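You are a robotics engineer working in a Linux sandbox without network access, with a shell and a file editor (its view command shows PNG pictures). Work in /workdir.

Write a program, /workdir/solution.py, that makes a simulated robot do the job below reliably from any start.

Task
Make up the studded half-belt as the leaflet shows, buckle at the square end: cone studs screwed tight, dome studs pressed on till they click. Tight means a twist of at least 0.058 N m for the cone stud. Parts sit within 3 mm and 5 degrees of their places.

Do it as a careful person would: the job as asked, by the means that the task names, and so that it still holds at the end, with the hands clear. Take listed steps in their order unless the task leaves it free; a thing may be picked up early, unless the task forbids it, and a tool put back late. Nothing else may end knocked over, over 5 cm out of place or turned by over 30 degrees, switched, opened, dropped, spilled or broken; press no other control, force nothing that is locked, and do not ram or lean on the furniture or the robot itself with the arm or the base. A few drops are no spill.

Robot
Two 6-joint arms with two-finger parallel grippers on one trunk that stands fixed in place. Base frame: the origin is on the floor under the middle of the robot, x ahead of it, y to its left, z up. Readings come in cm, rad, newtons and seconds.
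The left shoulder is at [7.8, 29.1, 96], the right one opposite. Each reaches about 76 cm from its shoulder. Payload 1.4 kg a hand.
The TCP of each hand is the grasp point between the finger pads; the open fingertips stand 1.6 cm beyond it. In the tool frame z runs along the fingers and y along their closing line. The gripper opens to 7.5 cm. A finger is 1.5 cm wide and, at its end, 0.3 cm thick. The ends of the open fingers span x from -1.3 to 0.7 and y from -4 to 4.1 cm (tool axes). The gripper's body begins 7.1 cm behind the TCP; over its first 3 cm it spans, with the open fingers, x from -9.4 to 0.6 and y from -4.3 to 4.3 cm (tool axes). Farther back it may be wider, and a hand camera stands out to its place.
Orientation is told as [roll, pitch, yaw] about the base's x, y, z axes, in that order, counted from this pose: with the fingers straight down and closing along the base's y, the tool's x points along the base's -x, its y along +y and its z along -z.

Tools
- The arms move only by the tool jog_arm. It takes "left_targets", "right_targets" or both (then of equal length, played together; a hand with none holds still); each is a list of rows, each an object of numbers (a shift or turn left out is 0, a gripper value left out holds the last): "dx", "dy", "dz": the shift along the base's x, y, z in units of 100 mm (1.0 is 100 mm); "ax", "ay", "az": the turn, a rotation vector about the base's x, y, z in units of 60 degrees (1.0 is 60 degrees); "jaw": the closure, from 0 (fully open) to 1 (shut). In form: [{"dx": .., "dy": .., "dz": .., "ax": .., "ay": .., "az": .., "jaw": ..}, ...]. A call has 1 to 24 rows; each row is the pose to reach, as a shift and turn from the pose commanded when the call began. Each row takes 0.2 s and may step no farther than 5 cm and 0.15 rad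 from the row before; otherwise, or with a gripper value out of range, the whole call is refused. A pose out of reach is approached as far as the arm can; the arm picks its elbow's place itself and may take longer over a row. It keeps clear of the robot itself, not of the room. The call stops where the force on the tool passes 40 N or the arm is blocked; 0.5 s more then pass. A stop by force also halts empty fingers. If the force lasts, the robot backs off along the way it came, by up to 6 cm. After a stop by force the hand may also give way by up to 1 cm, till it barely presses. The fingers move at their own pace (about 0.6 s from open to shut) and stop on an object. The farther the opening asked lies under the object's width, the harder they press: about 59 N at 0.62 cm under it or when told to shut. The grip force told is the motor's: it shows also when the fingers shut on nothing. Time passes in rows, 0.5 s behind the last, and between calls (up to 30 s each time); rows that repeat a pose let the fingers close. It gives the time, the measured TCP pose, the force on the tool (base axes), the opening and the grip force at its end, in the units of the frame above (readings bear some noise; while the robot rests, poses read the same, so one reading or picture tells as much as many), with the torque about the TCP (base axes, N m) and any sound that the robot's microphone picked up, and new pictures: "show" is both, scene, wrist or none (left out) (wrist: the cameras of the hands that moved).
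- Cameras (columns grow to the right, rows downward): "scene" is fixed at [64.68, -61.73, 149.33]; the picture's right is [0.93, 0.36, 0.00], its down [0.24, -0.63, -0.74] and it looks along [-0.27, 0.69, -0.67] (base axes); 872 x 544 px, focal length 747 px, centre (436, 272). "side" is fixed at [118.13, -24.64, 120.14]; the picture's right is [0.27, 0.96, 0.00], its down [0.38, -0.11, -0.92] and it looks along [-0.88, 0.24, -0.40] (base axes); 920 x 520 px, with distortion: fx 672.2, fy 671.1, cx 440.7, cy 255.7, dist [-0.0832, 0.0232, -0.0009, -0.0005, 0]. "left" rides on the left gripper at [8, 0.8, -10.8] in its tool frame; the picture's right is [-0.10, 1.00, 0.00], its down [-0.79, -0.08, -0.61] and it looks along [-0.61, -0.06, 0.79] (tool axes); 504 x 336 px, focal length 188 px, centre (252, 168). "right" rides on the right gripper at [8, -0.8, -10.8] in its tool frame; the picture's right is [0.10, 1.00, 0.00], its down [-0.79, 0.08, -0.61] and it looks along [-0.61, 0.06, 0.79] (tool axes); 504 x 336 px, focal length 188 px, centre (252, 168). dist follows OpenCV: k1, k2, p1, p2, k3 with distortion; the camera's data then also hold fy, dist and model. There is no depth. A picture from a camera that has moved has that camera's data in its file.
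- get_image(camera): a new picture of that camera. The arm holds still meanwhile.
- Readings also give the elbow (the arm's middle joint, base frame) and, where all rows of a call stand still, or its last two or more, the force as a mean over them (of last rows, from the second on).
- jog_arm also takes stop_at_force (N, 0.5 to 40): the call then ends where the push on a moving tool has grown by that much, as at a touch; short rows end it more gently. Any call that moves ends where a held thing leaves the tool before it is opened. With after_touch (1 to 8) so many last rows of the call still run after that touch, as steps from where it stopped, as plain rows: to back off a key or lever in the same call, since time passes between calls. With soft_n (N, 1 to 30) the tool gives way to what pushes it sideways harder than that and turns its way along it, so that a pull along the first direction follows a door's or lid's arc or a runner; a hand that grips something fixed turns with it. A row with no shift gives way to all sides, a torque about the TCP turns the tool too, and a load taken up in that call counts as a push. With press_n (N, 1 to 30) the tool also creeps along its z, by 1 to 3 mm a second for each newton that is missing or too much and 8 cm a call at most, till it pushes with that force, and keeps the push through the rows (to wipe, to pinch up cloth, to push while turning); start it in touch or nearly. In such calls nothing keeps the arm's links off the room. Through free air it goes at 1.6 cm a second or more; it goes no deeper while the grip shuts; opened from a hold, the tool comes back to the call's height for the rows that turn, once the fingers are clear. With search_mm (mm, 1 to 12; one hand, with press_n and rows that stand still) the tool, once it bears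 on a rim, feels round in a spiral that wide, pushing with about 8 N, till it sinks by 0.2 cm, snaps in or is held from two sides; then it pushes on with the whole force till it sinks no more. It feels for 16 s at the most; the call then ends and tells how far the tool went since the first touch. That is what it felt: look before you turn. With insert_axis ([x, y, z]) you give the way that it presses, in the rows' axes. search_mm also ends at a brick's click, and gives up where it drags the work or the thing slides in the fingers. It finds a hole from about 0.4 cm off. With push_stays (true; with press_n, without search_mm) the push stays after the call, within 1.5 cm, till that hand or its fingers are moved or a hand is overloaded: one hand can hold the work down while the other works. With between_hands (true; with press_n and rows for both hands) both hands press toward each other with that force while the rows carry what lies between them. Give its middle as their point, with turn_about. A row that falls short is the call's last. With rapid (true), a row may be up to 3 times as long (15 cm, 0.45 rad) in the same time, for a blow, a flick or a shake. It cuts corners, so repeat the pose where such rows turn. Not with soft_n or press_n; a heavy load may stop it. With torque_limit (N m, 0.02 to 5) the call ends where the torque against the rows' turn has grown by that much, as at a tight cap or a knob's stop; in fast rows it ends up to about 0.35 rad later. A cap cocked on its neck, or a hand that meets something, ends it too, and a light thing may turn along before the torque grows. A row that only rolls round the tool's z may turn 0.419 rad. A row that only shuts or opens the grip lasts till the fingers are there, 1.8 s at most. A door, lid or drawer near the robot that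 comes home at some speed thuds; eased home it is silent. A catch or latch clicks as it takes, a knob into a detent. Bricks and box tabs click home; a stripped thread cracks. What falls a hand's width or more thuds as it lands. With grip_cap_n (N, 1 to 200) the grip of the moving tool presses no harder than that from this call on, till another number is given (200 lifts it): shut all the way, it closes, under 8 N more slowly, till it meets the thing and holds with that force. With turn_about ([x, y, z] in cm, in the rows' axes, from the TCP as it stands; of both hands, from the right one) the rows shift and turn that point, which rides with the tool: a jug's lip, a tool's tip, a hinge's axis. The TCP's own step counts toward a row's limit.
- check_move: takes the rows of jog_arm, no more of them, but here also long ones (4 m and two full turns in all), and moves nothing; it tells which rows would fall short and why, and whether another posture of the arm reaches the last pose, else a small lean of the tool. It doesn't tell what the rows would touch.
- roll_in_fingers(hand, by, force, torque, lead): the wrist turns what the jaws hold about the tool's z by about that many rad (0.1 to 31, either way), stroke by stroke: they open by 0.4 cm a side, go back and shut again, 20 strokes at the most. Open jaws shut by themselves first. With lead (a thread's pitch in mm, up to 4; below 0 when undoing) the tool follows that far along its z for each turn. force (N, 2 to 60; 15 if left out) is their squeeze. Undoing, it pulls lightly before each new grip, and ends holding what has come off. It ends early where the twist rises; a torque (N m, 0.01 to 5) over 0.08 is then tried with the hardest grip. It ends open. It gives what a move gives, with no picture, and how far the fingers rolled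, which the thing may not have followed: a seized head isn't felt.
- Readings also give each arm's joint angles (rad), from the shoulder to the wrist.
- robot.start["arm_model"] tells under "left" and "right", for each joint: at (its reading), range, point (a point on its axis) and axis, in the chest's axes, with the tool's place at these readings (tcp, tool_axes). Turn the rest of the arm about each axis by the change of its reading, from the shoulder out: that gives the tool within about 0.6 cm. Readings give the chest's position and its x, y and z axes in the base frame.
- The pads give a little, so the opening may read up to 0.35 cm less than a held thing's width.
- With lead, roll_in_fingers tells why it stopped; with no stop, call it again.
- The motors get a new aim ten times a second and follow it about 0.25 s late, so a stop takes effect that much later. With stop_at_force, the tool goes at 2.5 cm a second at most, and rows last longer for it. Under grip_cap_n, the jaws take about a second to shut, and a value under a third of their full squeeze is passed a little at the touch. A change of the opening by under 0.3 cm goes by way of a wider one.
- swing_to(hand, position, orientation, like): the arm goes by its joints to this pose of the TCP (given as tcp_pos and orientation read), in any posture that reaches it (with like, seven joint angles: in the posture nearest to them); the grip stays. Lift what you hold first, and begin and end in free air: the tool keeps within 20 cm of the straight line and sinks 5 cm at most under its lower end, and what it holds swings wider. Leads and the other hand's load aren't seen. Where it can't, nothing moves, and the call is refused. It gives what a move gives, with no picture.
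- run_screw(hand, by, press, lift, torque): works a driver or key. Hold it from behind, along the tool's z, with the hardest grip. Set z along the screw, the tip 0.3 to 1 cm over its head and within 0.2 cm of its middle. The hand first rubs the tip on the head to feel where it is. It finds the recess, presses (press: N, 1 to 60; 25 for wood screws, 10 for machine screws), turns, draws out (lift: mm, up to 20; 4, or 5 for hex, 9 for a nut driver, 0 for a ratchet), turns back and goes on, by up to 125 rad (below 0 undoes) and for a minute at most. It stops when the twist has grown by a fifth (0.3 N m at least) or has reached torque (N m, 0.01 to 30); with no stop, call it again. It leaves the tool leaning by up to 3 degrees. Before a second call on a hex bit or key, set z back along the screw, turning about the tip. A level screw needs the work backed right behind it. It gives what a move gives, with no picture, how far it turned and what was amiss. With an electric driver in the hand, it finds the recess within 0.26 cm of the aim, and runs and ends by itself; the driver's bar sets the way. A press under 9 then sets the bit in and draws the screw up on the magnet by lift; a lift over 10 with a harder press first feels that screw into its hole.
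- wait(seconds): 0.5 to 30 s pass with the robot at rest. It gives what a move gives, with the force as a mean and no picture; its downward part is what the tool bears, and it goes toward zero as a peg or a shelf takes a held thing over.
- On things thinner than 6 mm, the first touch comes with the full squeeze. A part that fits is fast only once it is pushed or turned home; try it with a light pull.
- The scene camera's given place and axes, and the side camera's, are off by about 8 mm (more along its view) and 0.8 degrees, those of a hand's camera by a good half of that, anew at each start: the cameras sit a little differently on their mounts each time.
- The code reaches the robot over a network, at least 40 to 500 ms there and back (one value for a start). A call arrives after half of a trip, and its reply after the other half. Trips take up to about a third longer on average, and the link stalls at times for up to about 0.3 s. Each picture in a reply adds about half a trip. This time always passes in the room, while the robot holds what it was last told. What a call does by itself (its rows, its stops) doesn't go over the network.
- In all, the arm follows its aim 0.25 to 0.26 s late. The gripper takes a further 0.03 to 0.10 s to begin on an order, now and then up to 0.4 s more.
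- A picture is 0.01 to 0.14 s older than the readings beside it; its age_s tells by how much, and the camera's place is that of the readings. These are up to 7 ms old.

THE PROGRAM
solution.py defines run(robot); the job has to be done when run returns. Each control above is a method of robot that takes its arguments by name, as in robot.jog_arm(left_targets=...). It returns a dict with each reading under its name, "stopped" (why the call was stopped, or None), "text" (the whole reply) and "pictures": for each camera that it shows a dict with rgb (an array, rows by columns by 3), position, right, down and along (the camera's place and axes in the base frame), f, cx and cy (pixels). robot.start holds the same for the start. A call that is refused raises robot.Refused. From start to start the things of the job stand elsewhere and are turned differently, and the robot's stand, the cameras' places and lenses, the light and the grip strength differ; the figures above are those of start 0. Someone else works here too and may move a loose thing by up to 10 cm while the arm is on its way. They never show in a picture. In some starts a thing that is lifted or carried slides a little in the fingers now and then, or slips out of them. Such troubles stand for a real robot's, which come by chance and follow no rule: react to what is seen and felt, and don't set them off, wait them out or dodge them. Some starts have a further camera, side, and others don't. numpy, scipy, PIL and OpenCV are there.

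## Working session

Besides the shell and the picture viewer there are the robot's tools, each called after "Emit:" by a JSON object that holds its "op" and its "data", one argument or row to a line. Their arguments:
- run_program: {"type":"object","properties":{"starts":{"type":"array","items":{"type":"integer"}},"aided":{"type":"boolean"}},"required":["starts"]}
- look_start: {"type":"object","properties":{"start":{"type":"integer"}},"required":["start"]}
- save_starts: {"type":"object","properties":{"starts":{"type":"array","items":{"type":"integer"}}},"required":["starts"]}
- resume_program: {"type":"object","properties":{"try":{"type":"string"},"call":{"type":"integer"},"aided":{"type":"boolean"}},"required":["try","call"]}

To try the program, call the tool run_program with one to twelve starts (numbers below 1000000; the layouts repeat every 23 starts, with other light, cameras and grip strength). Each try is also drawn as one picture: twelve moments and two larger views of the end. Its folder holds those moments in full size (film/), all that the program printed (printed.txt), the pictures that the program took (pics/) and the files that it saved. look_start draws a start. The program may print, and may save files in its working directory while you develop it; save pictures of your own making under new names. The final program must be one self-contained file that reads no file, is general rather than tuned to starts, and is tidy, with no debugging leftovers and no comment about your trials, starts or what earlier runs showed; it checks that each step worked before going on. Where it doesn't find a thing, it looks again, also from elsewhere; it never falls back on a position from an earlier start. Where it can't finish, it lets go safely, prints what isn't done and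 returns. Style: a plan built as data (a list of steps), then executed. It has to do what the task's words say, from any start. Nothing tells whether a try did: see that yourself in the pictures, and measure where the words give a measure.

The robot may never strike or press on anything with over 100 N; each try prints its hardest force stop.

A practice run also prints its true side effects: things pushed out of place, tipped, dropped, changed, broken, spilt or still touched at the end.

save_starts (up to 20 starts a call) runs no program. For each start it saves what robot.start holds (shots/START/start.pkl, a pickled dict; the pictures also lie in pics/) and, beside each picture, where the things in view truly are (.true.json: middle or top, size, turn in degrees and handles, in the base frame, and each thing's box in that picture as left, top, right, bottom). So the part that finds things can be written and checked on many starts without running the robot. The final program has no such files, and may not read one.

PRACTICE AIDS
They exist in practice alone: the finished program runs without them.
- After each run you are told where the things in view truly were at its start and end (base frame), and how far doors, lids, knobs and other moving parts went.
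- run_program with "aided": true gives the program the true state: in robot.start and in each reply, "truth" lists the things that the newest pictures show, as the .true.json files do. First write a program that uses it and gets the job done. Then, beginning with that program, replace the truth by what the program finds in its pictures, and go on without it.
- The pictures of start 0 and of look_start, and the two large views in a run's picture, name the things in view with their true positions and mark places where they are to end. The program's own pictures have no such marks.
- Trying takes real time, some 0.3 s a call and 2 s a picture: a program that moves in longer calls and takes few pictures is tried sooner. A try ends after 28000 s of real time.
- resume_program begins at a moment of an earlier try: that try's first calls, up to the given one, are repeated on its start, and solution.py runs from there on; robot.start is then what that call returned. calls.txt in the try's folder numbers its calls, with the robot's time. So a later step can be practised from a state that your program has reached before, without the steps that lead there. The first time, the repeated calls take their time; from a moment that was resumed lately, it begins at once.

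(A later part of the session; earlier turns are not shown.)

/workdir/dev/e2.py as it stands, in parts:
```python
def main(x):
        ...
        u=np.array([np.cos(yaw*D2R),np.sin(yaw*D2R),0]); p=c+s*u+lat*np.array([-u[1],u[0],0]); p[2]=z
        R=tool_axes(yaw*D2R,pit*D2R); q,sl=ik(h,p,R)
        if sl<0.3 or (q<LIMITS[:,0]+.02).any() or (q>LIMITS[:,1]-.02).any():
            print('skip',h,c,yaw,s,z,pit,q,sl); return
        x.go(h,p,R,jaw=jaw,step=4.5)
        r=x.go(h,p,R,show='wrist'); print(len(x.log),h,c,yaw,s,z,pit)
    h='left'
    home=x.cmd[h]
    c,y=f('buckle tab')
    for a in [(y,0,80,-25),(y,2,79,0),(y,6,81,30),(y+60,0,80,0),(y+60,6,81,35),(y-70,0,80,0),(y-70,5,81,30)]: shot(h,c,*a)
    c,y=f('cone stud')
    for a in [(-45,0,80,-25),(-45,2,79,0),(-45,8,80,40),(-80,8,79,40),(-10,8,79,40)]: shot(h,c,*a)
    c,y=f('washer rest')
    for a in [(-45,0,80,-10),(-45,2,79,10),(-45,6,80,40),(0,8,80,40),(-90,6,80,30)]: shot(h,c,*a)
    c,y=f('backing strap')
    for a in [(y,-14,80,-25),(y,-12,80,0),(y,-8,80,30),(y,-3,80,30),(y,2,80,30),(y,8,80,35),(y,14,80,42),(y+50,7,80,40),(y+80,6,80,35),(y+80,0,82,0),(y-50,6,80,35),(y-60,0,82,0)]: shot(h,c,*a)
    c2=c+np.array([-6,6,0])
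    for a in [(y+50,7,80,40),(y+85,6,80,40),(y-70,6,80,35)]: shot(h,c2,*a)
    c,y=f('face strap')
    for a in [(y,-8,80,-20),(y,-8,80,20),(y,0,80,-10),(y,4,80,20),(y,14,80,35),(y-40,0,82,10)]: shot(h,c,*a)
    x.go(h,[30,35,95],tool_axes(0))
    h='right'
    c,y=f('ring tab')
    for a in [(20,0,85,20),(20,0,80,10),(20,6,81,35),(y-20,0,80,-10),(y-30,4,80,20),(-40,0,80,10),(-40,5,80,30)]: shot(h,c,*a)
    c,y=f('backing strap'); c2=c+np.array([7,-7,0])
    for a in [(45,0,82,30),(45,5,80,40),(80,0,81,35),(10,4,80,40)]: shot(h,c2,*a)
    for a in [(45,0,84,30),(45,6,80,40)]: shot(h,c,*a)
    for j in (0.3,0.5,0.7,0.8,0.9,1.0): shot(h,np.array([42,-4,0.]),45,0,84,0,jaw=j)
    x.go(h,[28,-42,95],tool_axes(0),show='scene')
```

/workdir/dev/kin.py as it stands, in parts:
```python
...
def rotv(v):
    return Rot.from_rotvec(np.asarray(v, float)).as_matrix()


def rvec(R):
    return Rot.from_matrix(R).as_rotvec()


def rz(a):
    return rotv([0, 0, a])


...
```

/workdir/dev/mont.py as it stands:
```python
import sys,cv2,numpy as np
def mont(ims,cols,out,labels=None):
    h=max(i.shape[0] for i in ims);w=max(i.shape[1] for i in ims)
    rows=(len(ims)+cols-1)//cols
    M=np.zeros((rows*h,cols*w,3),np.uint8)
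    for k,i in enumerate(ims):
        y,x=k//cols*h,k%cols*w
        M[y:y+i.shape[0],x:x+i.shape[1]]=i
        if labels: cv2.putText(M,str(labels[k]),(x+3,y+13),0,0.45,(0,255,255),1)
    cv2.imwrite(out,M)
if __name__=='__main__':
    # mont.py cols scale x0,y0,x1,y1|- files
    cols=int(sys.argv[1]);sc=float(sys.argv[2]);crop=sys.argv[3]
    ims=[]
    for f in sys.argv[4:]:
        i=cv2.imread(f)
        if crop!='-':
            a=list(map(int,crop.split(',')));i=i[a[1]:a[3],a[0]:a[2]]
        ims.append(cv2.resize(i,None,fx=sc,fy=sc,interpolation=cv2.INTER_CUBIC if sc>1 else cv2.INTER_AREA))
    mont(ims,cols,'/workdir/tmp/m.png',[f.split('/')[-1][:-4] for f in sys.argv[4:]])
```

View /workdir/tmp/m.png

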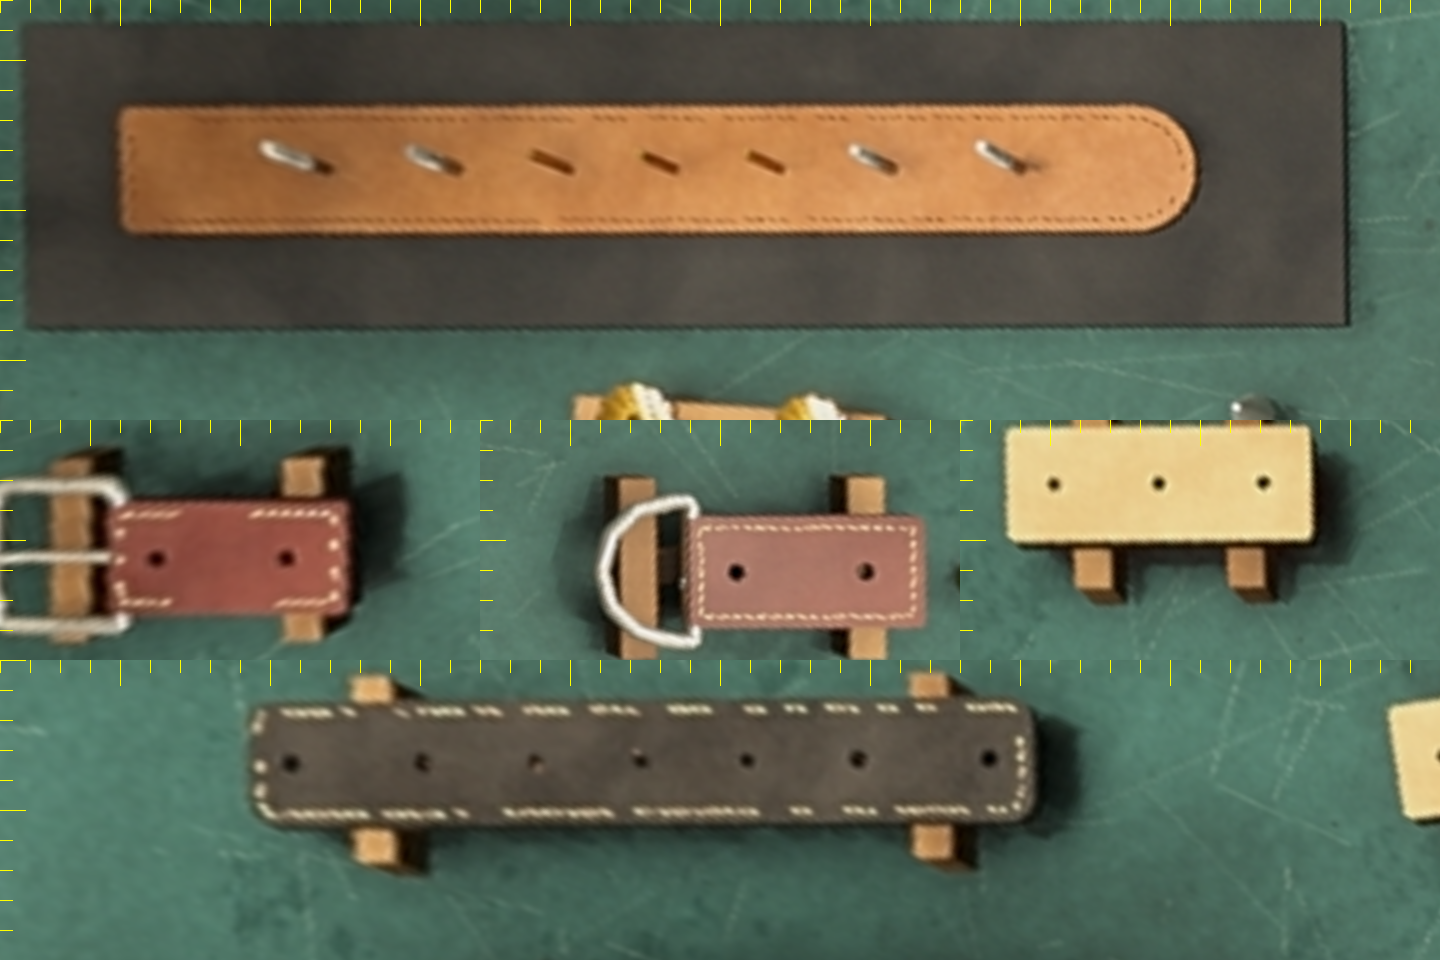

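```bash
cd /workdir; cat > dev/vis.py <<'E'
import cv2
from kin import *

TABLE = 74.0
POSTS = (-11.2, -7.0, -3.4, 0.0, 3.4, 7.0, 11.2)
POST_TOPS = (2.8, 2.5, 2.3, 2.3, 2.3, 2.5, 2.8)
POST_RADII = (0.2, 0.2, 0.15, 0.15, 0.15, 0.2, 0.2)
MAT_TOP, BACKING_TOP = 0.4, 0.75
# Redness, log(red / green), of each material
BENCH, GREY, TAN, WINE, CREAM, WOOD, BRASS = -0.45, 0.0, 0.42, 0.6, 0.1, 0.33, 0.22
OUTLINE, CREASE, DARK_LINE, LIGHT_LINE, RIM = range(5)


def outline(x0, x1, half, r0, r1, step=0.25):
    """Points and tangents round a rectangle whose ends have corner radii r0 and r1."""
    corners = [(x1 - r1, r1 - half, r1), (x1 - r1, half - r1, r1), (x0 + r0, half - r0, r0), (x0 + r0, r0 - half, r0)]
    pts, tangents = [], []
    for i, (x, y, r) in enumerate(corners):
        n = int(r * np.pi / 2 / step + 0.5)
        for a in (i - 1 + (np.arange(n) + 0.5) / max(n, 1)) * np.pi / 2:
            pts.append((x + r * np.cos(a), y + r * np.sin(a), 0))
            tangents.append((-np.sin(a), np.cos(a), 0))
        out = np.array([np.cos(i * np.pi / 2), np.sin(i * np.pi / 2), 0])
        nx, ny, nr = corners[(i + 1) % 4]
        a, b = [x, y, 0] + r * out, [nx, ny, 0] + nr * out
        n = int(np.linalg.norm(b - a) / step)
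        for t in (np.arange(n) + 0.5) / max(n, 1):
            pts.append(a + t * (b - a))
            tangents.append((-out[1], out[0], 0))
    return np.array(pts), np.array(tangents)


class Shape:
    """What a thing looks like: boxes that fill its room, and the edges and lines that can be measured."""

    def __init__(self):
        self.boxes, self.plates, self.lines, self.rounds = [], [], [], []

    def box(self, x0, x1, half, z0, z1, tint):
        self.boxes.append((np.array([x0, -half, z0]), np.array([x1, half, z1]), tint))
        return self

    def plate(self, x0, x1, half, z0, z1, r0, r1, tint, step=0.25):
        self.plates.append((*outline(x0, x1, half, r0, r1, step), z0, z1, len(self.boxes)))
        return self.box(x0, x1, half, z0, z1, tint)

    def stitch(self, x0, x1, half, z, r0, r1, kind):
        pts, tangents = outline(x0, x1, half, r0, r1)
        self.lines.append((pts + [0, 0, z], tangents, kind, len(self.boxes) - 1))
        return self

    def holes(self, xs, radius, z):
        a = np.arange(12) * np.pi / 6
        for x in xs:
            self.lines.append((np.c_[x + radius * np.cos(a), radius * np.sin(a), z + 0 * a],
                               np.c_[-np.sin(a), np.cos(a), 0 * a], RIM, len(self.boxes) - 1))
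        return self

    def turned(self, x, profile, tint):
        a = np.arange(36) * np.pi / 18
        pts = np.vstack([np.c_[x + r * np.cos(a), r * np.sin(a), z + 0 * a] for r, z in profile])
        self.rounds.append((pts, len(self.boxes)))
        r = max(r for r, _ in profile)
        return self.box(x - r, x + r, r, profile[0][1], profile[-1][1], tint)


def make_shapes():
    belt = Shape().plate(-21.2, 21.2, 5.0, 0, MAT_TOP, 0, 0, GREY, 0.5)
    belt.plate(-17.8, 16.8, 2.0, MAT_TOP, BACKING_TOP, 0.3, 2.0, TAN)
    belt.stitch(-17.45, 16.45, 1.65, BACKING_TOP, 0.0, 1.65, DARK_LINE)
    for x, top, r in zip(POSTS, POST_TOPS, POST_RADII):
        belt.turned(x, [(r, BACKING_TOP), (r, top - 0.08), (r - 0.08, top)], None)
    shapes = {"belt": belt}
    for name, reach in (("buckle tab", 7.7), ("ring tab", 6.6)):
        shapes[name] = (Shape().plate(-3.6, 4.1, 1.8, 0, 0.6, 0.3, 0.3, WINE)
                        .stitch(-3.25, 3.75, 1.45, 0.6, 0, 0, LIGHT_LINE).holes((-2.1, 2.1), 0.28, 0.6)
                        .box(-reach, -3.55, 2.6, 0, 0.55, None))
    shapes["filler strip"] = Shape().plate(-4.9, 4.9, 1.8, 0, 0.6, 0.3, 0.3, CREAM).holes(POSTS[2:5], 0.23, 0.6)
    shapes["face strap"] = (Shape().plate(-12.6, 12.6, 2.0, 0, 0.35, 0.8, 0.8, GREY)
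                            .stitch(-12.25, 12.25, 1.65, 0.35, 0.45, 0.45, LIGHT_LINE)
                            .holes(POSTS[2:5], 0.23, 0.35).holes(POSTS[:2] + POSTS[5:], 0.28, 0.35))
    shapes["rosette washer"] = Shape().turned(0, [(1.24, 0), (1.24, 0.3)], BRASS).holes((0,), 0.26, 0.3)
    shapes["cone stud"] = Shape().turned(0, [(0.7, 0), (0.7, 0.7), (0.08, 2.0)], GREY)
    shapes["dome stud"] = Shape().turned(0, [(0.8, 0)] + [(0.8 * np.cos(a), 0.6 + 0.6 * np.sin(a))
                                                          for a in np.linspace(0, 1.5, 6)], BRASS)
    for name, bars in (("tab rest", (-5.3, 2.2)), ("filler rest", (-2.45, 2.45)), ("face rest", (-9.0, 9.0))):
        shapes[name] = Shape().box(bars[0], bars[1], 0.5, 0, 0.5, None)
        for x in bars:
            shapes[name].box(x - 0.6, x + 0.6, 3.0, 0, 1.2, WOOD)
    shapes["washer rest"] = Shape().plate(-5.0, 5.0, 0.8, 0, 1.2, 0, 0, WOOD)
    return shapes


SHAPES = make_shapes()


class Thing:
    def __init__(self, kind, p, R):
        self.kind, self.shape, self.p, self.R = kind, SHAPES[kind], np.array(p, float), np.array(R, float)

    @property
    def yaw(self):
        return np.arctan2(self.R[1, 0], self.R[0, 0])

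    def at(self, local):
        return np.asarray(local, float) @ self.R.T + self.p

    def local(self, point):
        return (np.asarray(point, float) - self.p) @ self.R


class View:
    """A picture and the pose of its camera."""

    def __init__(self, pic):
        self.p = np.array(pic["position"], float)
        u, _, vt = np.linalg.svd(np.c_[pic["right"], pic["down"], pic["along"]])
        self.R = u @ vt
        self.f, self.centre = pic["f"], np.array([pic["cx"], pic["cy"]]) - 0.5
        self.rgb = np.asarray(pic["rgb"], np.float32)
        soft = cv2.GaussianBlur(self.rgb, (0, 0), 0.7)
        self.redness = np.log((soft[..., 0] + 6) / (soft[..., 1] + 6))
        self.size = np.array(self.rgb.shape[1::-1])
        self.hidden = np.zeros(self.rgb.shape[:2], np.uint8)

    def project(self, points):
        c = (np.asarray(points) - self.p) @ self.R
        return c[..., :2] / np.maximum(c[..., 2:], 0.01) * self.f + self.centre

    def rays(self, uv):
        xy = (np.asarray(uv, float) - self.centre) / self.f
        return np.concatenate([xy, np.ones_like(xy[..., :1])], -1) @ self.R.T

    def on_plane(self, uv, z):
        d = self.rays(uv)
        return self.p + d * (z - self.p[2]) / np.minimum(d[..., 2:], -1e-3)

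    def shows(self, uv, border=3):
        inside = ((uv > border) & (uv < self.size - 1 - border)).all(-1)
        ij = np.clip(np.rint(uv), 0, self.size - 1).astype(int)
        return inside & (self.hidden[ij[..., 1], ij[..., 0]] == 0)


def sample(image, uv, mode=cv2.INTER_LINEAR):
    flat = np.clip(uv, -1e4, 1e4).reshape(len(uv), -1, 2).astype(np.float32)
    out = cv2.remap(image, flat, None, mode, borderMode=cv2.BORDER_REPLICATE)
    return out.reshape(uv.shape[:-1] + image.shape[2:])


def cast(view, rays, things, grow=0.0, skip=None):
    """Depth and tint of the first box that each ray meets; skip gives (thing, box) numbers to pass through."""
    depth, tint = np.full(len(rays), np.inf), np.full(len(rays), BENCH)
    pad = np.array([grow, grow, -0.02])
    for i, thing in enumerate(things):
        origin, inverse = thing.local(view.p), 1.0 / ((rays @ thing.R).T + 1e-12)
        for j, (low, high, colour) in enumerate(thing.shape.boxes):
            a, b = (low - pad - origin)[:, None] * inverse, (high + pad - origin)[:, None] * inverse
            near, far = np.minimum(a, b).max(0), np.maximum(a, b).min(0)
            hit = (near < far) & (near > 0) & (near < depth)
            if skip is not None:
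                hit &= (skip[0] != i) | (skip[1] != j)
            depth[hit], tint[hit] = near[hit], np.nan if colour is None else colour
    return depth, tint


def features(view, thing):
    """Points, tangents, kinds and box numbers of a thing's edges as seen from the view, in its own frame."""
    eye, out = thing.local(view.p), []
    for pts, tangents, z0, z1, box in thing.shape.plates:
        facing = np.cross(tangents, eye - pts)[:, 2] < 0
        out.append((pts + np.outer(np.where(facing, z0, z1), [0, 0, 1]), tangents, OUTLINE, box))
        out.append((pts[facing] + [0, 0, z1], tangents[facing], CREASE, box))
    out += thing.shape.lines
    for pts, box in thing.shape.rounds:
        uv = view.project(thing.at(pts))
        if np.abs(uv - view.centre).max() > view.size[0]:
            continue
        hull = cv2.convexHull(uv.astype(np.float32), clockwise=True, returnPoints=False)[:, 0]
        hull = np.r_[hull, hull[0]]
        run = np.r_[0, np.cumsum(np.linalg.norm(np.diff(uv[hull], axis=0), axis=1))]
        s = np.linspace(0, run[-1], int(np.clip(run[-1] / 1.5, 12, 60)), endpoint=False)
        a, b = (np.stack([np.interp((s + d) % run[-1], run, c) for c in pts[hull].T], 1) for d in (-0.1, 0.1))
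        out.append(((a + b) / 2, (b - a) / (np.linalg.norm(b - a, axis=1, keepdims=True) + 1e-9), OUTLINE, box))
    if not out:
        return np.zeros((0, 3)), np.zeros((0, 3)), np.zeros(0, int), np.zeros(0, int)
    return (np.vstack([o[0] for o in out]), np.vstack([o[1] for o in out]),
            np.concatenate([np.full(len(o[0]), o[2]) for o in out]), np.concatenate([np.full(len(o[0]), o[3]) for o in out]))


class Edges:
    """The visible edge points of some things, each matched with an edge of the picture."""

    def __init__(self, view, measured, things, reach, rough):
        parts = [features(view, t) for t in measured]
        self.owner = np.concatenate([np.full(len(p[0]), things.index(t)) for p, t in zip(parts, measured)])
        self.local, self.tangent, self.kind, self.box = (np.concatenate([p[k] for p in parts]) for k in range(4))
        self.tint = np.array([t.shape.boxes[b][2] for p, t in zip(parts, measured) for b in p[3]], float)
        self.point = np.vstack([t.at(p[0]) for p, t in zip(parts, measured)])
        self.uv = view.project(self.point)
        along = view.project(self.point + 0.01 * np.vstack([p[1] @ t.R.T for p, t in zip(parts, measured)])) - self.uv
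        self.scale = np.linalg.norm(along, axis=1) / 0.01 + 1e-9
        self.normal = np.c_[-along[:, 1], along[:, 0]] / (0.01 * self.scale[:, None])
        self.keep(view.shows(self.uv) & view.shows(self.uv + 2 * self.normal) & view.shows(self.uv - 2 * self.normal))
        depth = (self.point - view.p) @ view.R[:, 2]
        self.keep(cast(view, view.rays(self.uv), things, 0.12, (self.owner, self.box))[0] > depth)
        if rough:
            self.keep(self.kind == OUTLINE)
            self.tint = self.tint - cast(view, view.rays(self.uv + 3 * self.normal), things, 0, (self.owner, self.box))[1]
            self.keep(np.abs(np.nan_to_num(self.tint)) > 0.25)
        self.found, self.weight = self.uv.copy(), np.zeros(len(self.uv))
        if len(self.uv):
            self.search(view, reach, rough)

    def keep(self, mask):
        for name, value in vars(self).items():
            setattr(self, name, value[mask])

    def search(self, view, reach, rough):
        steps = np.arange(-reach - 1.5, reach + 1.51, 0.5)
        along = np.c_[self.normal[:, 1], -self.normal[:, 0]]
        line = (self.kind == DARK_LINE) | (self.kind == LIGHT_LINE)
        spread = np.where(line, np.clip(0.2 * self.scale, 1, 6), np.where(self.kind == RIM, 0.4, 0.9))
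        grid = (self.uv[:, None, None] + steps[:, None, None] * self.normal[:, None, None]
                + np.linspace(-1, 1, 5)[:, None] * (along * spread[:, None])[:, None, None])
        if rough:
            v = sample(view.redness, grid).mean(2)
            score, floor = (v[:, :-6] - v[:, 6:]) / self.tint[:, None], 0.25
        else:
            v = sample(view.rgb, grid, cv2.INTER_CUBIC).mean(2)
            grey, slope = v.mean(2), v[:, 4:-2] - v[:, 2:-4] + 0.5 * (v[:, 5:-1] - v[:, 1:-5])
            ridge = grey[:, 3:-3] - (grey[:, :-6] + grey[:, 6:]) / 2
            kind = self.kind[:, None]
            score = np.select([kind == DARK_LINE, kind == LIGHT_LINE, kind == RIM],
                              [-2 * ridge, ridge, slope.mean(2)], np.sqrt((slope ** 2).mean(2)))
            floor = 9.0
        steps = steps[3:-3]
        peak = (score[:, 1:-1] >= score[:, :-2]) & (score[:, 1:-1] > score[:, 2:])
        best = np.argmax(peak * score[:, 1:-1] * (1 - 0.6 * (steps[1:-1] / reach) ** 2), 1) + 1
        rows = np.arange(len(best))
        a, b, c = (score[rows, best + k] for k in (-1, 0, 1))
        shift = steps[best] + 0.25 * np.clip((c - a) / np.maximum(2 * b - a - c, 1e-6), -1, 1)
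        self.found = self.uv + shift[:, None] * self.normal
        self.weight = peak[rows, best - 1] * np.clip(b / floor - 1, 0, 1)


def slopes(view, points, normal):
    """Pixels that each point moves along its normal for each cm that it moves in the room."""
    c = (points - view.p) @ view.R
    g = np.c_[normal, -(normal * c[:, :2]).sum(1) / c[:, 2]] * (view.f / c[:, 2:])
    return g @ view.R.T


def turn_search(view, things, span):
    """Turns the view so that the tints of the modelled things match the picture best."""
    uv = np.stack(np.meshgrid(np.arange(0, view.size[0], 5.0), np.arange(0, view.size[1], 5.0)), -1).reshape(-1, 2)
    spot = things[0].local(view.on_plane(uv, TABLE))
    uv = uv[(np.abs(spot[:, 0]) < 24) & (np.abs(spot[:, 1] + 1) < 17) & view.shows(uv)]
    tint = cast(view, view.rays(uv), things)[1]
    rays, tint = (view.rays(uv) @ view.R)[np.isfinite(tint)], tint[np.isfinite(tint)]
    if len(tint) < 50 or tint.std() < 0.02:
        return
    best = np.zeros(3)
    for step in (span / 3, span / 9):
        image = cv2.GaussianBlur(view.redness, (0, 0), step * view.f / 3)
        turns = best + step * (np.indices((7, 7, 7)).reshape(3, -1).T - 3)
        c = rays @ rotv(turns)
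        uv = c[..., :2] / c[..., 2:] * view.f + view.centre
        w, v = view.shows(uv, 0) + 1e-6, sample(image, uv)
        w /= w.sum(1, keepdims=True)
        v, t = v - (w * v).sum(1, keepdims=True), tint - (w * tint).sum(1, keepdims=True)
        score = (w * v * t).sum(1) / np.sqrt((w * v * v).sum(1) * (w * t * t).sum(1) + 1e-12)
        best = turns[np.argmax(score - 0.02 * (turns ** 2).sum(1) / span ** 2)]
    view.R = view.R @ rotv(best)


class Free:
    """A pose that the fit may change, with its spreads (cm, degrees) along given axes."""

    def __init__(self, body, shift, turn, axes=None):
        self.body, self.p, self.R = body, body.p.copy(), body.R.copy()
        spread = np.r_[np.broadcast_to(shift, 3), np.radians(np.broadcast_to(turn, 3))]
        self.basis = np.kron(np.eye(2), np.eye(3) if axes is None else axes) * spread
        self.x = np.zeros(6)

    def step(self, dx):
        self.x += dx
        d = self.basis @ self.x
        self.body.p, self.body.R = self.p + d[:3], rotv(d[3:]) @ self.R


ROUGH = ((9, True, 3.0), (4, True, 1.5))
FINE = ((2.5, False, 0.8), (2, False, 0.45), (1.5, False, 0.35))


def fit(view, things, measured, free, stages):
    """Moves the free poses till the measured things' edges lie on those of the picture."""
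    for reach, rough, width in stages:
        e = Edges(view, measured, things, reach, rough)
        for k in range(6):
            for t in measured:
                mine = e.owner == things.index(t)
                e.point[mine] = t.at(e.local[mine])
            e.miss = ((e.found - view.project(e.point)) * e.normal).sum(1)
            g = slopes(view, e.point, e.normal)
            J = np.hstack([np.c_[g, np.cross(e.point - f.body.p, g)] @ f.basis
                           * (-1 if f.body is view else (e.owner == things.index(f.body))[:, None]) for f in free])
            s = width * (2 if k < 2 else 1)
            w = e.weight / (1 + (e.miss / s) ** 2) ** 2 / (2 * width) ** 2
            H = J.T @ (J * w[:, None]) + np.eye(J.shape[1])
            dx = np.linalg.solve(H, J.T @ (w * e.miss) - np.concatenate([f.x for f in free]))
            for i, f in enumerate(free):
                f.step(dx[6 * i:6 * i + 6])
    cov = np.linalg.inv(H)
    for i, f in enumerate(free):
        f.cov = f.basis @ cov[6 * i:6 * i + 6, 6 * i:6 * i + 6] @ f.basis.T
    return e
E
cat > dev/dbg.py <<'E'
from vis import *
import pickle, json, glob
from mont import mont
np.set_printoptions(precision=3, suppress=True, linewidth=200)
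D2R=np.pi/180
OFF={'buckle tab':-1.8,'ring tab':-1.25,'backing strap':-0.5}
REST={'buckle tab':'tab rest','ring tab':'tab rest','filler strip':'filler rest','face strap':'face rest'}
def from_truth(T):
    out=[]
    for t in sorted(T,key=lambda t:t['name']!='backing strap'):
        n=t['name']
        if 'yaw' not in t or n=='strap rest': continue
        R=rz(t['yaw']*D2R); p=np.array(t['centre'])-R[:,0]*OFF.get(n,0); p[2]=t['foot_top_z'][0]
        if n=='backing strap': n='belt'; p[2]=74
        out.append(Thing(n,p,R))
        if n in REST: out.append(Thing(REST[n],[p[0],p[1],74],R))
    return out
def draw(view,e,sc=2,crop=None,gamma=1):
    im=np.ascontiguousarray((255*(view.rgb[...,::-1]/255)**gamma).astype(np.uint8))
    x0,y0,x1,y1=crop or (0,0,*view.size)
    im=cv2.resize(im[y0:y1,x0:x1],None,fx=sc,fy=sc,interpolation=cv2.INTER_CUBIC)
    if e is not None:
      for uv,w,m in zip(view.project(e.point),e.weight,getattr(e,'miss',e.weight*0)):
        c=(255,0,0) if w<0.2 else (0,255,0) if abs(m)<0.5 else (0,0,255)
        q=((uv-[x0,y0]+.5)*sc-.5)
        cv2.circle(im,tuple(int(round(k)) for k in q),1 if sc>2 else 0,c,-1)
    return im
E
cat > dev/t1.py <<'E'
from dbg import *
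import time
log=pickle.load(open('../runs/005_start0/log.pkl','rb'))
things=from_truth(log[0][2]['truth'])
pics=[(h,r) for n,kw,r,tag in log[1:] for h in r.get('pictures',{}) if h in('left','right') and r[h+'_grip_width']>7.4]
masks={}
for h in ('left','right'):
    a=np.array([r['pictures'][h]['rgb'] for hh,r in pics if hh==h]).astype('f')
    red=np.abs(np.log((a[...,0]+6)/(a[...,1]+6)))
    m=((np.percentile(red,85,axis=0)<0.12)&(np.percentile(a.mean(3),70,axis=0)<90)).astype('uint8'); m[:135]=0; m[250:]=1
    masks[h]=cv2.dilate(m,np.ones((5,5)))
views=[];ims=[]
for h,r in pics:
    t=time.time()
    v=View(r['pictures'][h]); v.hidden=masks[h]; p0,R0=v.p.copy(),v.R.copy()
    turn_search(v,things,7*D2R)
    e=fit(v,things,things,[Free(v,1,2)],ROUGH+ROUGH[1:]+FINE)
    ok=(e.weight>.2)&(abs(e.miss)<.5)
    print(len(views),h,v.p-p0,rvec(v.R@R0.T)/D2R,len(ok),ok.mean().round(2),round(time.time()-t,2))
    views.append((h,r,v)); ims.append(draw(v,e,1,(0,0,504,250)))
pickle.dump((things,views),open('../tmp/views.pkl','wb'))
mont(ims[::4],3,'../tmp/m.png')
E
cd dev; python3 t1.py
```

```text
0 left [-0.544 -0.427 -1.014] [-1.499 -2.11  -2.605] 616 0.72 0.27
1 left [-0.296 -0.429 -0.535] [-0.957 -2.505 -2.803] 1108 0.75 0.36
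2 left [-0.144 -0.491 -0.055] [ 0.058 -3.373 -2.242] 1761 0.82 0.42
3 left [-0.352 -0.101 -0.556] [-0.392 -2.687 -2.763] 872 0.81 0.22
4 left [-0.239 -0.053 -0.052] [ 0.739 -2.21  -2.141] 2440 0.7 0.49
5 left [-0.665 -0.771  0.103] [-0.973 -2.395 -2.435] 590 0.74 0.31
6 left [-0.399 -0.843  0.346] [-1.077 -3.565 -2.457] 427 0.73 0.22
7 left [-0.265 -0.385 -0.729] [-1.048 -2.397 -2.64 ] 1077 0.7 0.33
8 left [-0.093 -0.321 -0.106] [ 0.289 -3.146 -1.801] 1235 0.64 0.24
9 left [-0.088 -0.325  0.026] [-1.132 -3.135 -1.671] 533 0.66 0.21
10 left [-0.257 -0.317 -0.112] [ 0.969 -2.458 -1.887] 1665 0.65 0.36
11 left [-0.249 -0.476 -0.457] [-0.427 -2.69  -2.569] 1368 0.71 0.49
12 left [-0.203 -0.442 -0.007] [ 0.697 -3.216 -1.971] 1263 0.72 0.33
13 left [-0.275 -0.28  -0.003] [ 1.25  -2.104 -1.899] 1410 0.68 0.31
14 left [-0.016 -0.569  0.024] [-0.617 -3.163 -2.146] 845 0.61 0.32
15 left [-0.22  -0.398 -0.745] [-1.443 -1.963 -2.478] 965 0.77 0.27
16 left [-0.19  -0.366 -0.364] [-0.344 -2.435 -2.724] 1375 0.86 0.43
17 left [-0.06  -0.307  0.087] [ 0.764 -3.182 -2.41 ] 1770 0.8 0.45
18 left [-0.033 -0.212  0.116] [ 0.636 -3.165 -2.129] 1566 0.76 0.4
19 left [-0.019 -0.263  0.07 ] [ 0.641 -3.085 -2.066] 1340 0.72 0.37
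20 left [ 0.029 -0.228  0.122] [ 0.848 -3.011 -1.968] 1026 0.7 0.35
21 left [-0.009 -0.211  0.174] [ 0.975 -3.072 -1.814] 735 0.65 0.28
22 left [-0.369 -0.186 -0.036] [ 1.544 -2.114 -2.217] 982 0.81 0.33
23 left [-0.485 -0.227 -0.109] [ 1.228 -1.652 -2.298] 1256 0.73 0.49
24 left [-0.587 -0.184 -0.524] [ 0.351 -2.563 -2.698] 1955 0.75 0.57
25 left [-0.085 -0.569  0.128] [-0.504 -3.487 -2.054] 1239 0.7 0.41
26 left [-0.32  -0.695 -0.035] [-0.574 -1.963 -2.546] 1696 0.71 0.54
27 left [-0.317 -0.08   0.073] [ 1.471 -2.175 -2.239] 1440 0.77 0.4
28 left [-0.322 -0.095 -0.034] [ 1.426 -1.585 -1.92 ] 1398 0.68 0.44
29 left [-0.017 -0.555  0.301] [-0.897 -3.361 -2.201] 1621 0.65 0.43
30 left [-0.116 -0.309 -0.527] [-0.789 -2.008 -2.811] 687 0.81 0.21
31 left [ 0.058 -0.04   0.076] [ 0.961 -2.822 -2.493] 1815 0.73 0.32
32 left [-0.112 -0.295 -0.451] [-0.647 -2.339 -2.741] 1093 0.84 0.42
33 left [ 0.021 -0.312 -0.043] [ 0.642 -2.848 -2.673] 1632 0.76 0.43
34 left [ 0.    -0.089  0.177] [ 0.964 -3.188 -2.008] 1331 0.77 0.4
35 left [-0.042 -0.565  0.108] [-0.076 -2.516 -2.821] 1738 0.81 0.38
36 right [-0.581 -0.369 -0.071] [ 2.98  -4.507  1.49 ] 1661 0.61 0.36
37 right [-0.657 -0.205 -0.254] [ 3.853 -6.099  1.238] 1344 0.6 0.39
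38 right [-0.69  -0.095 -0.219] [ 3.034 -4.941  1.553] 947 0.58 0.29
39 right [-1.534  0.233  0.127] [ 3.264 -4.058  0.244] 610 0.64 0.25
40 right [-0.941  0.474  0.267] [ 2.87  -4.594  0.868] 2119 0.59 0.44
41 right [-1.751 -0.438  0.167] [ 2.692 -4.465  0.964] 689 0.71 0.3
42 right [-1.119 -0.367  0.604] [ 3.31  -3.5    0.875] 255 0.64 0.2
43 right [-1.139 -0.305 -0.102] [ 3.373 -4.382  0.973] 1794 0.69 0.44
44 right [-1.664 -0.836  0.143] [ 3.07  -4.288  1.097] 1430 0.64 0.39
45 right [-1.325 -0.777  0.109] [ 3.773 -4.105  1.795] 829 0.64 0.34
46 right [-0.983  0.049 -0.189] [ 3.969 -3.685  1.132] 1811 0.68 0.48
47 right [-1.256 -0.44   0.033] [ 3.676 -3.835  1.111] 1428 0.64 0.39
```

View /workdir/tmp/m.png

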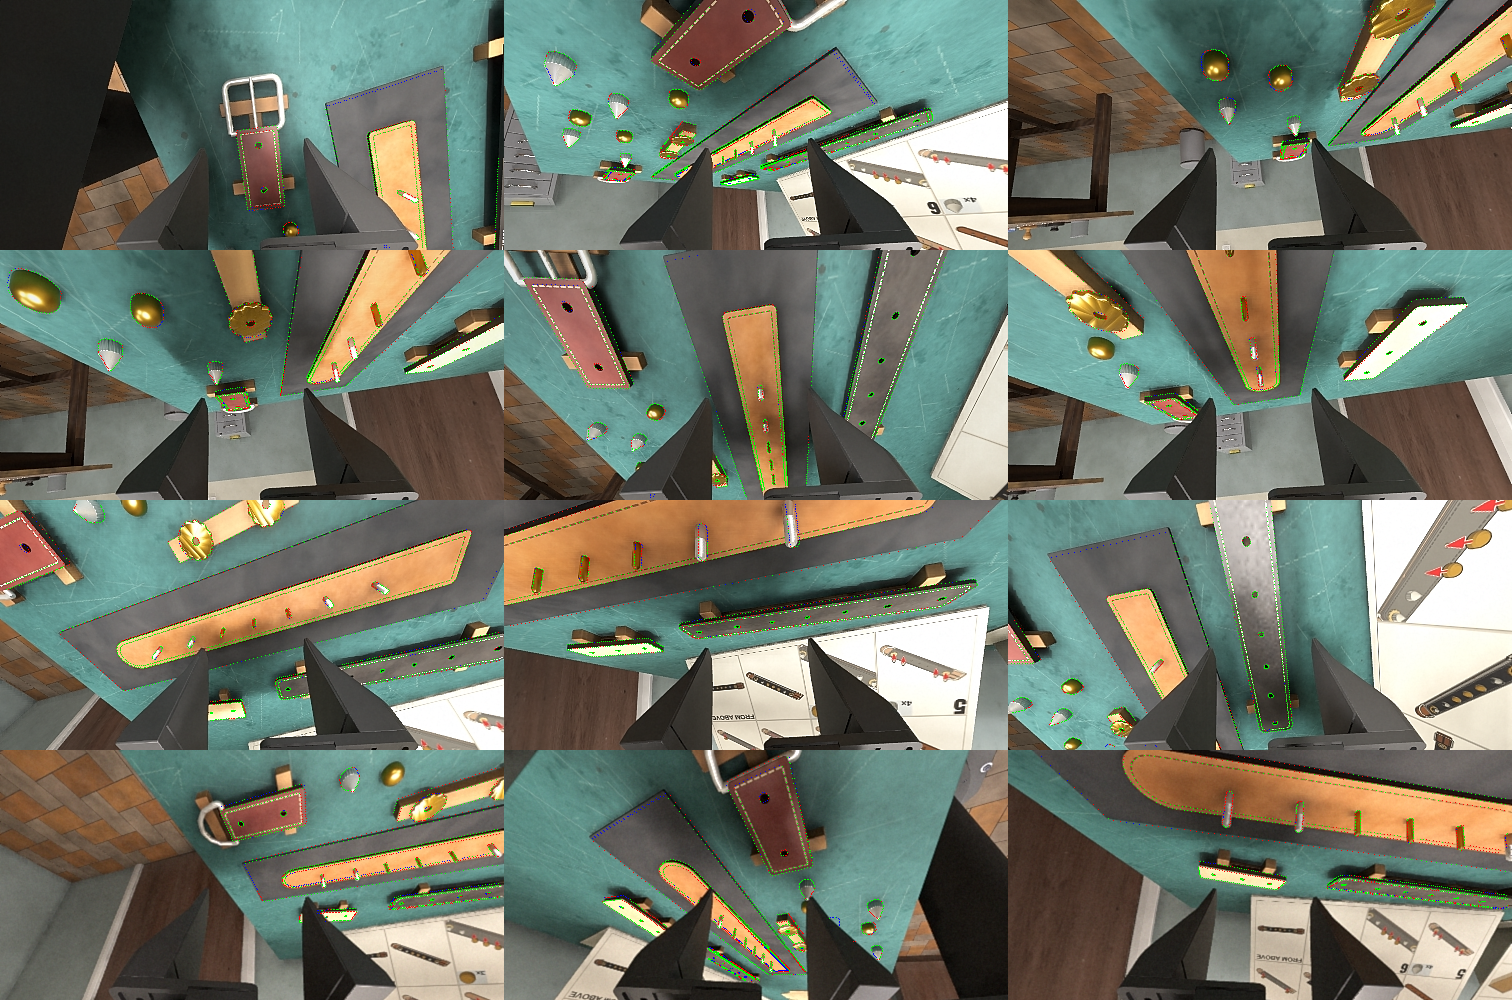

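```bash
cd /workdir/dev; cat > bundle.py <<'E'
from dbg import *
import vis,sys
from scipy.spatial import cKDTree
P=dict(m0=-21.5,m1=21.5,mh=5.0,mz=0.4,b0=-17.8,b1=16.8,bh=2.0,bz=0.75,br=0.3,s0=-17.45,s1=16.45,sh=1.65,
 p1=3.4,p2=7.0,p3=11.2,t1=2.3,t2=2.5,t3=2.8,r1=.15,r2=.2,c1=.08,c2=.08,
 a0=-3.6,a1=4.1,ah=1.8,az=.6,ar=.3,as0=-3.25,as1=3.75,ash=1.45,ahole=.28,
 f0=4.9,fh=1.8,fz=.6,fr=.3,fhole=.23,g0=12.6,gh=2.0,gz=.35,gr=.8,gs0=12.25,gsh=1.65,gh1=.23,gh2=.28,
 wr=1.24,wz=.3,wh=.26,cr=.7,cz=.7,ct=.08,ch=2.0,dr=.8,dz=.6,dh=1.2,rl=5.,rh=.8,rz=1.2)
P={k:v+1.3e-3*np.random.rand() for k,v in P.items()}
def mk(P):
    globals().update({'_'+k:v for k,v in P.items()})
    PO=(-_p3,-_p2,-_p1,0,_p1,_p2,_p3)
    belt = Shape().plate(_m0,_m1,_mh,0,_mz,0,0,GREY,0.5).plate(_b0,_b1,_bh,_mz,_bz,_br,_bh,TAN).stitch(_s0,_s1,_sh,_bz,0,_sh,DARK_LINE)
    for x,top,r,c in zip(PO,(_t3,_t2,_t1,_t1,_t1,_t2,_t3),(_r2,_r2,_r1,_r1,_r1,_r2,_r2),(_c2,_c2,_c1,_c1,_c1,_c2,_c2)):
        belt.turned(x,[(r,_bz),(r,top-c),(r-c,top)],None)
    S=dict(SHAPES); S['belt']=belt
    for name, reach in (("buckle tab", 7.7), ("ring tab", 6.6)):
        S[name]=Shape().plate(_a0,_a1,_ah,0,_az,_ar,_ar,WINE).stitch(_as0,_as1,_ash,_az,0,0,LIGHT_LINE).holes((-(_p3-_p2)/2,(_p3-_p2)/2),_ahole,_az).box(-reach,-3.75,2.6,0,.55,None)
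    S['filler strip']=Shape().plate(-_f0,_f0,_fh,0,_fz,_fr,_fr,CREAM).holes(PO[2:5],_fhole,_fz)
    S['face strap']=Shape().plate(-_g0,_g0,_gh,0,_gz,_gr,_gr,GREY).stitch(-_gs0,_gs0,_gsh,_gz,.45,.45,LIGHT_LINE).holes(PO[2:5],_gh1,_gz).holes(PO[:2]+PO[5:],_gh2,_gz)
    S['rosette washer']=Shape().turned(0,[(_wr,0),(_wr,_wz)],BRASS).holes((0,),_wh,_wz)
    S['cone stud']=Shape().turned(0,[(_cr,0),(_cr,_cz),(_ct,_ch)],GREY)
    S['dome stud']=Shape().turned(0,[(_dr,0)]+[(_dr*np.cos(a),_dz+(_dh-_dz)*np.sin(a)) for a in np.linspace(0,1.5,6)],BRASS)
    S['washer rest']=Shape().plate(-_rl,_rl,_rh,0,_rz,0,0,WOOD)
    return S
own={'m':'belt','b':'belt','s':'belt','t':'belt','r1':'belt','r2':'belt','c1':'belt','c2':'belt','a':'tab','f':'filler strip','g':'face strap','w':'rosette','c':'cone','d':'dome','r':'washer rest','p':''}
things,views=pickle.load(open('../tmp/views.pkl','rb'))
moved=[t for t in things if t.kind=='dome stud' and t.p[0]>40]
meas=[t for t in things if (t.shape.plates or t.shape.rounds) and t not in moved]
keys=list(P)
for it in range(5):
    S=mk(P); SD=[mk({**P,k:P[k]+1e-4}) for k in keys]
    for t in things: t.shape=S[t.kind]
    n=len(keys)+3*len(meas); H=np.eye(n)*100; b=np.zeros(n); back=[]; stat=[]
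    H[len(keys):len(keys)+3,len(keys):len(keys)+3]+=1e12*np.eye(3)
    for h,r,v in views:
        e=fit(v,things,meas,[Free(v,1,2)],FINE[:2] if it<2 else FINE[1:])
        g=slopes(v,e.point,e.normal); J=np.zeros((len(g),n))
        for i,t in enumerate(meas):
            m=e.owner==things.index(t)
            if not m.any(): continue
            J[m,len(keys)+3*i:len(keys)+3*i+3]=np.c_[g[m,:2],np.cross(e.point[m]-t.p,g[m])[:,2]*(0 if t.shape.rounds else 1)]
            F=features(v,t); idx=cKDTree(F[0]).query(e.local[m])[1]
            for j,k in enumerate(keys):
                if own.get(k,own[k[0]]) not in t.kind: continue
                t.shape=SD[j][t.kind]; F2=features(v,t); t.shape=S[t.kind]
                if len(F2[0])==len(F[0]):
                    d=(F2[0]-F[0])[idx]/1e-4
                    if abs(d).max()<30: J[m,j]=((d@t.R.T)*g[m]).sum(1)
        C=-np.c_[g,np.cross(e.point-v.p,g)]
        w=e.weight/(1+(e.miss/(1.5 if it<2 else .6))**2)**2
        A=np.linalg.inv(C.T@(C*w[:,None])); B=C.T@(J*w[:,None]); c=C.T@(w*e.miss)
        H+=J.T@(J*w[:,None])-B.T@A@B; b+=J.T@(w*e.miss)-B.T@A@c; back.append((A,B,c)); stat.append(e)
    for co,val in [({'b1':1,'b0':-1},34.6),({'g0':2},25.2)]:
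        a=np.zeros(n)
        for k,c in co.items(): a[keys.index(k)]=c
        H+=1e5*np.outer(a,a); b+=1e5*a*(val-sum(P[k]*c for k,c in co.items()))
    d=np.linalg.solve(H,b)
    for j,k in enumerate(keys): P[k]+=d[j]
    for i,t in enumerate(meas):
        q=d[len(keys)+3*i:][:3]; t.p[:2]+=q[:2]; t.R=rz(q[2])@t.R
    for (h,r,v),(A,B,c) in zip(views,back):
        q=A@(c-B@d); v.p=v.p+q[:3]; v.R=rotv(q[3:])@v.R
    ms=np.concatenate([e.miss[e.weight>.5] for e in stat]); print(it,np.median(abs(ms)),(abs(ms)<.5).mean())
print({k:round(float(v),3) for k,v in P.items()})
for t in meas:
    i=things.index(t); s=''
    for k in range(5):
        ms=np.concatenate([e.miss[(e.weight>.5)&(e.owner==i)&(e.kind==k)] for e in stat])
        if len(ms): s+=f' k{k}: {np.median(ms):.2f}±{1.48*np.median(abs(ms-np.median(ms))):.2f}'
    print(t.kind,t.p,round(t.yaw/D2R,2),s)
pickle.dump((things,views),open('../tmp/views2.pkl','wb'))
L=[(28,(130,0,250,80)),(47,(130,0,250,80)),(4,(30,40,210,160)),(13,(140,0,260,80)),(10,(90,20,210,100)),(8,(185,40,335,140))]
mont([cv2.resize(draw(views[i][2],stat[i],4,c),(480,320)) for i,c in L],3,'../tmp/m.png')
E
time python3 bundle.py
```

```text
0 0.2779105163549327 0.7241767764298094
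1 0.1787891815486962 0.8278084874109758
2 0.15142766107129588 0.8790639013452914
3 0.141939954337061 0.886053350136526
4 0.13809032254948844 0.8876673960612691
{'m0': -21.478, 'm1': 21.456, 'mh': 4.971, 'mz': 0.364, 'b0': -17.787, 'b1': 16.813, 'bh': 2.01, 'bz': 0.777, 'br': 0.419, 's0': -17.434, 's1': 16.428, 'sh': 1.649, 'p1': 3.398, 'p2': 6.997, 'p3': 11.193, 't1': 2.288, 't2': 2.513, 't3': 2.815, 'r1': 0.172, 'r2': 0.238, 'c1': 0.16, 'c2': 0.101, 'a0': -3.654, 'a1': 4.006, 'ah': 1.812, 'az': 0.572, 'ar': 0.305, 'as0': -3.249, 'as1': 3.652, 'ash': 1.449, 'ahole': 0.281, 'f0': 4.941, 'fh': 1.857, 'fz': 0.569, 'fr': 0.395, 'fhole': 0.231, 'g0': 12.6, 'gh': 2.009, 'gz': 0.325, 'gr': 0.844, 'gs0': 12.235, 'gsh': 1.653, 'gh1': 0.23, 'gh2': 0.288, 'wr': 1.216, 'wz': 0.259, 'wh': 0.272, 'cr': 0.687, 'cz': 0.843, 'ct': 0.118, 'ch': 2.004, 'dr': 0.763, 'dz': 0.634, 'dh': 1.216, 'rl': 4.986, 'rh': 0.782, 'rz': 1.129}
belt [49.454  9.246 74.   ] -45.0  k0: -0.03±0.21 k1: 0.19±0.26 k2: -0.01±0.13
buckle tab [28.301 13.159 75.2  ] -55.13  k0: -0.01±0.22 k1: 0.04±0.16 k3: 0.01±0.12 k4: 0.01±0.14
ring tab [ 53.109 -10.815  75.2  ] 132.91  k0: -0.03±0.32 k1: 0.03±0.24 k3: 0.00±0.16 k4: 0.04±0.28
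filler strip [65.058 10.135 75.2  ] -54.12  k0: 0.04±0.22 k1: 0.09±0.18 k4: 0.09±0.27
face strap [47.953 25.478 75.2  ] -46.0  k0: -0.02±0.26 k1: 0.07±0.15 k3: 0.04±0.17 k4: 0.02±0.18
rosette washer [41.192  5.945 75.2  ] -41.0  k0: -0.08±0.60 k4: -0.01±0.20
rosette washer [45.428  2.266 75.2  ] -41.0  k0: -0.06±0.59 k4: -0.02±0.19
cone stud [34.394  2.96  74.   ] 23.0  k0: 0.00±0.20
cone stud [30.142  2.113 74.   ] -144.0  k0: 0.02±0.19
cone stud [47.334 -5.49  74.   ] -79.0  k0: 0.00±0.22
cone stud [39.209 -6.057 74.   ] 105.0  k0: -0.02±0.20
dome stud [34.57   8.208 74.   ] 74.0  k0: -0.02±0.17
dome stud [36.272 -2.24  74.   ] 8.0  k0: -0.02±0.18
washer rest [43.303  4.111 74.   ] -41.0  k0: -0.04±0.17 k1: 0.11±0.20
real	0m28.463s
user	0m48.715s
sys	0m0.771s
```

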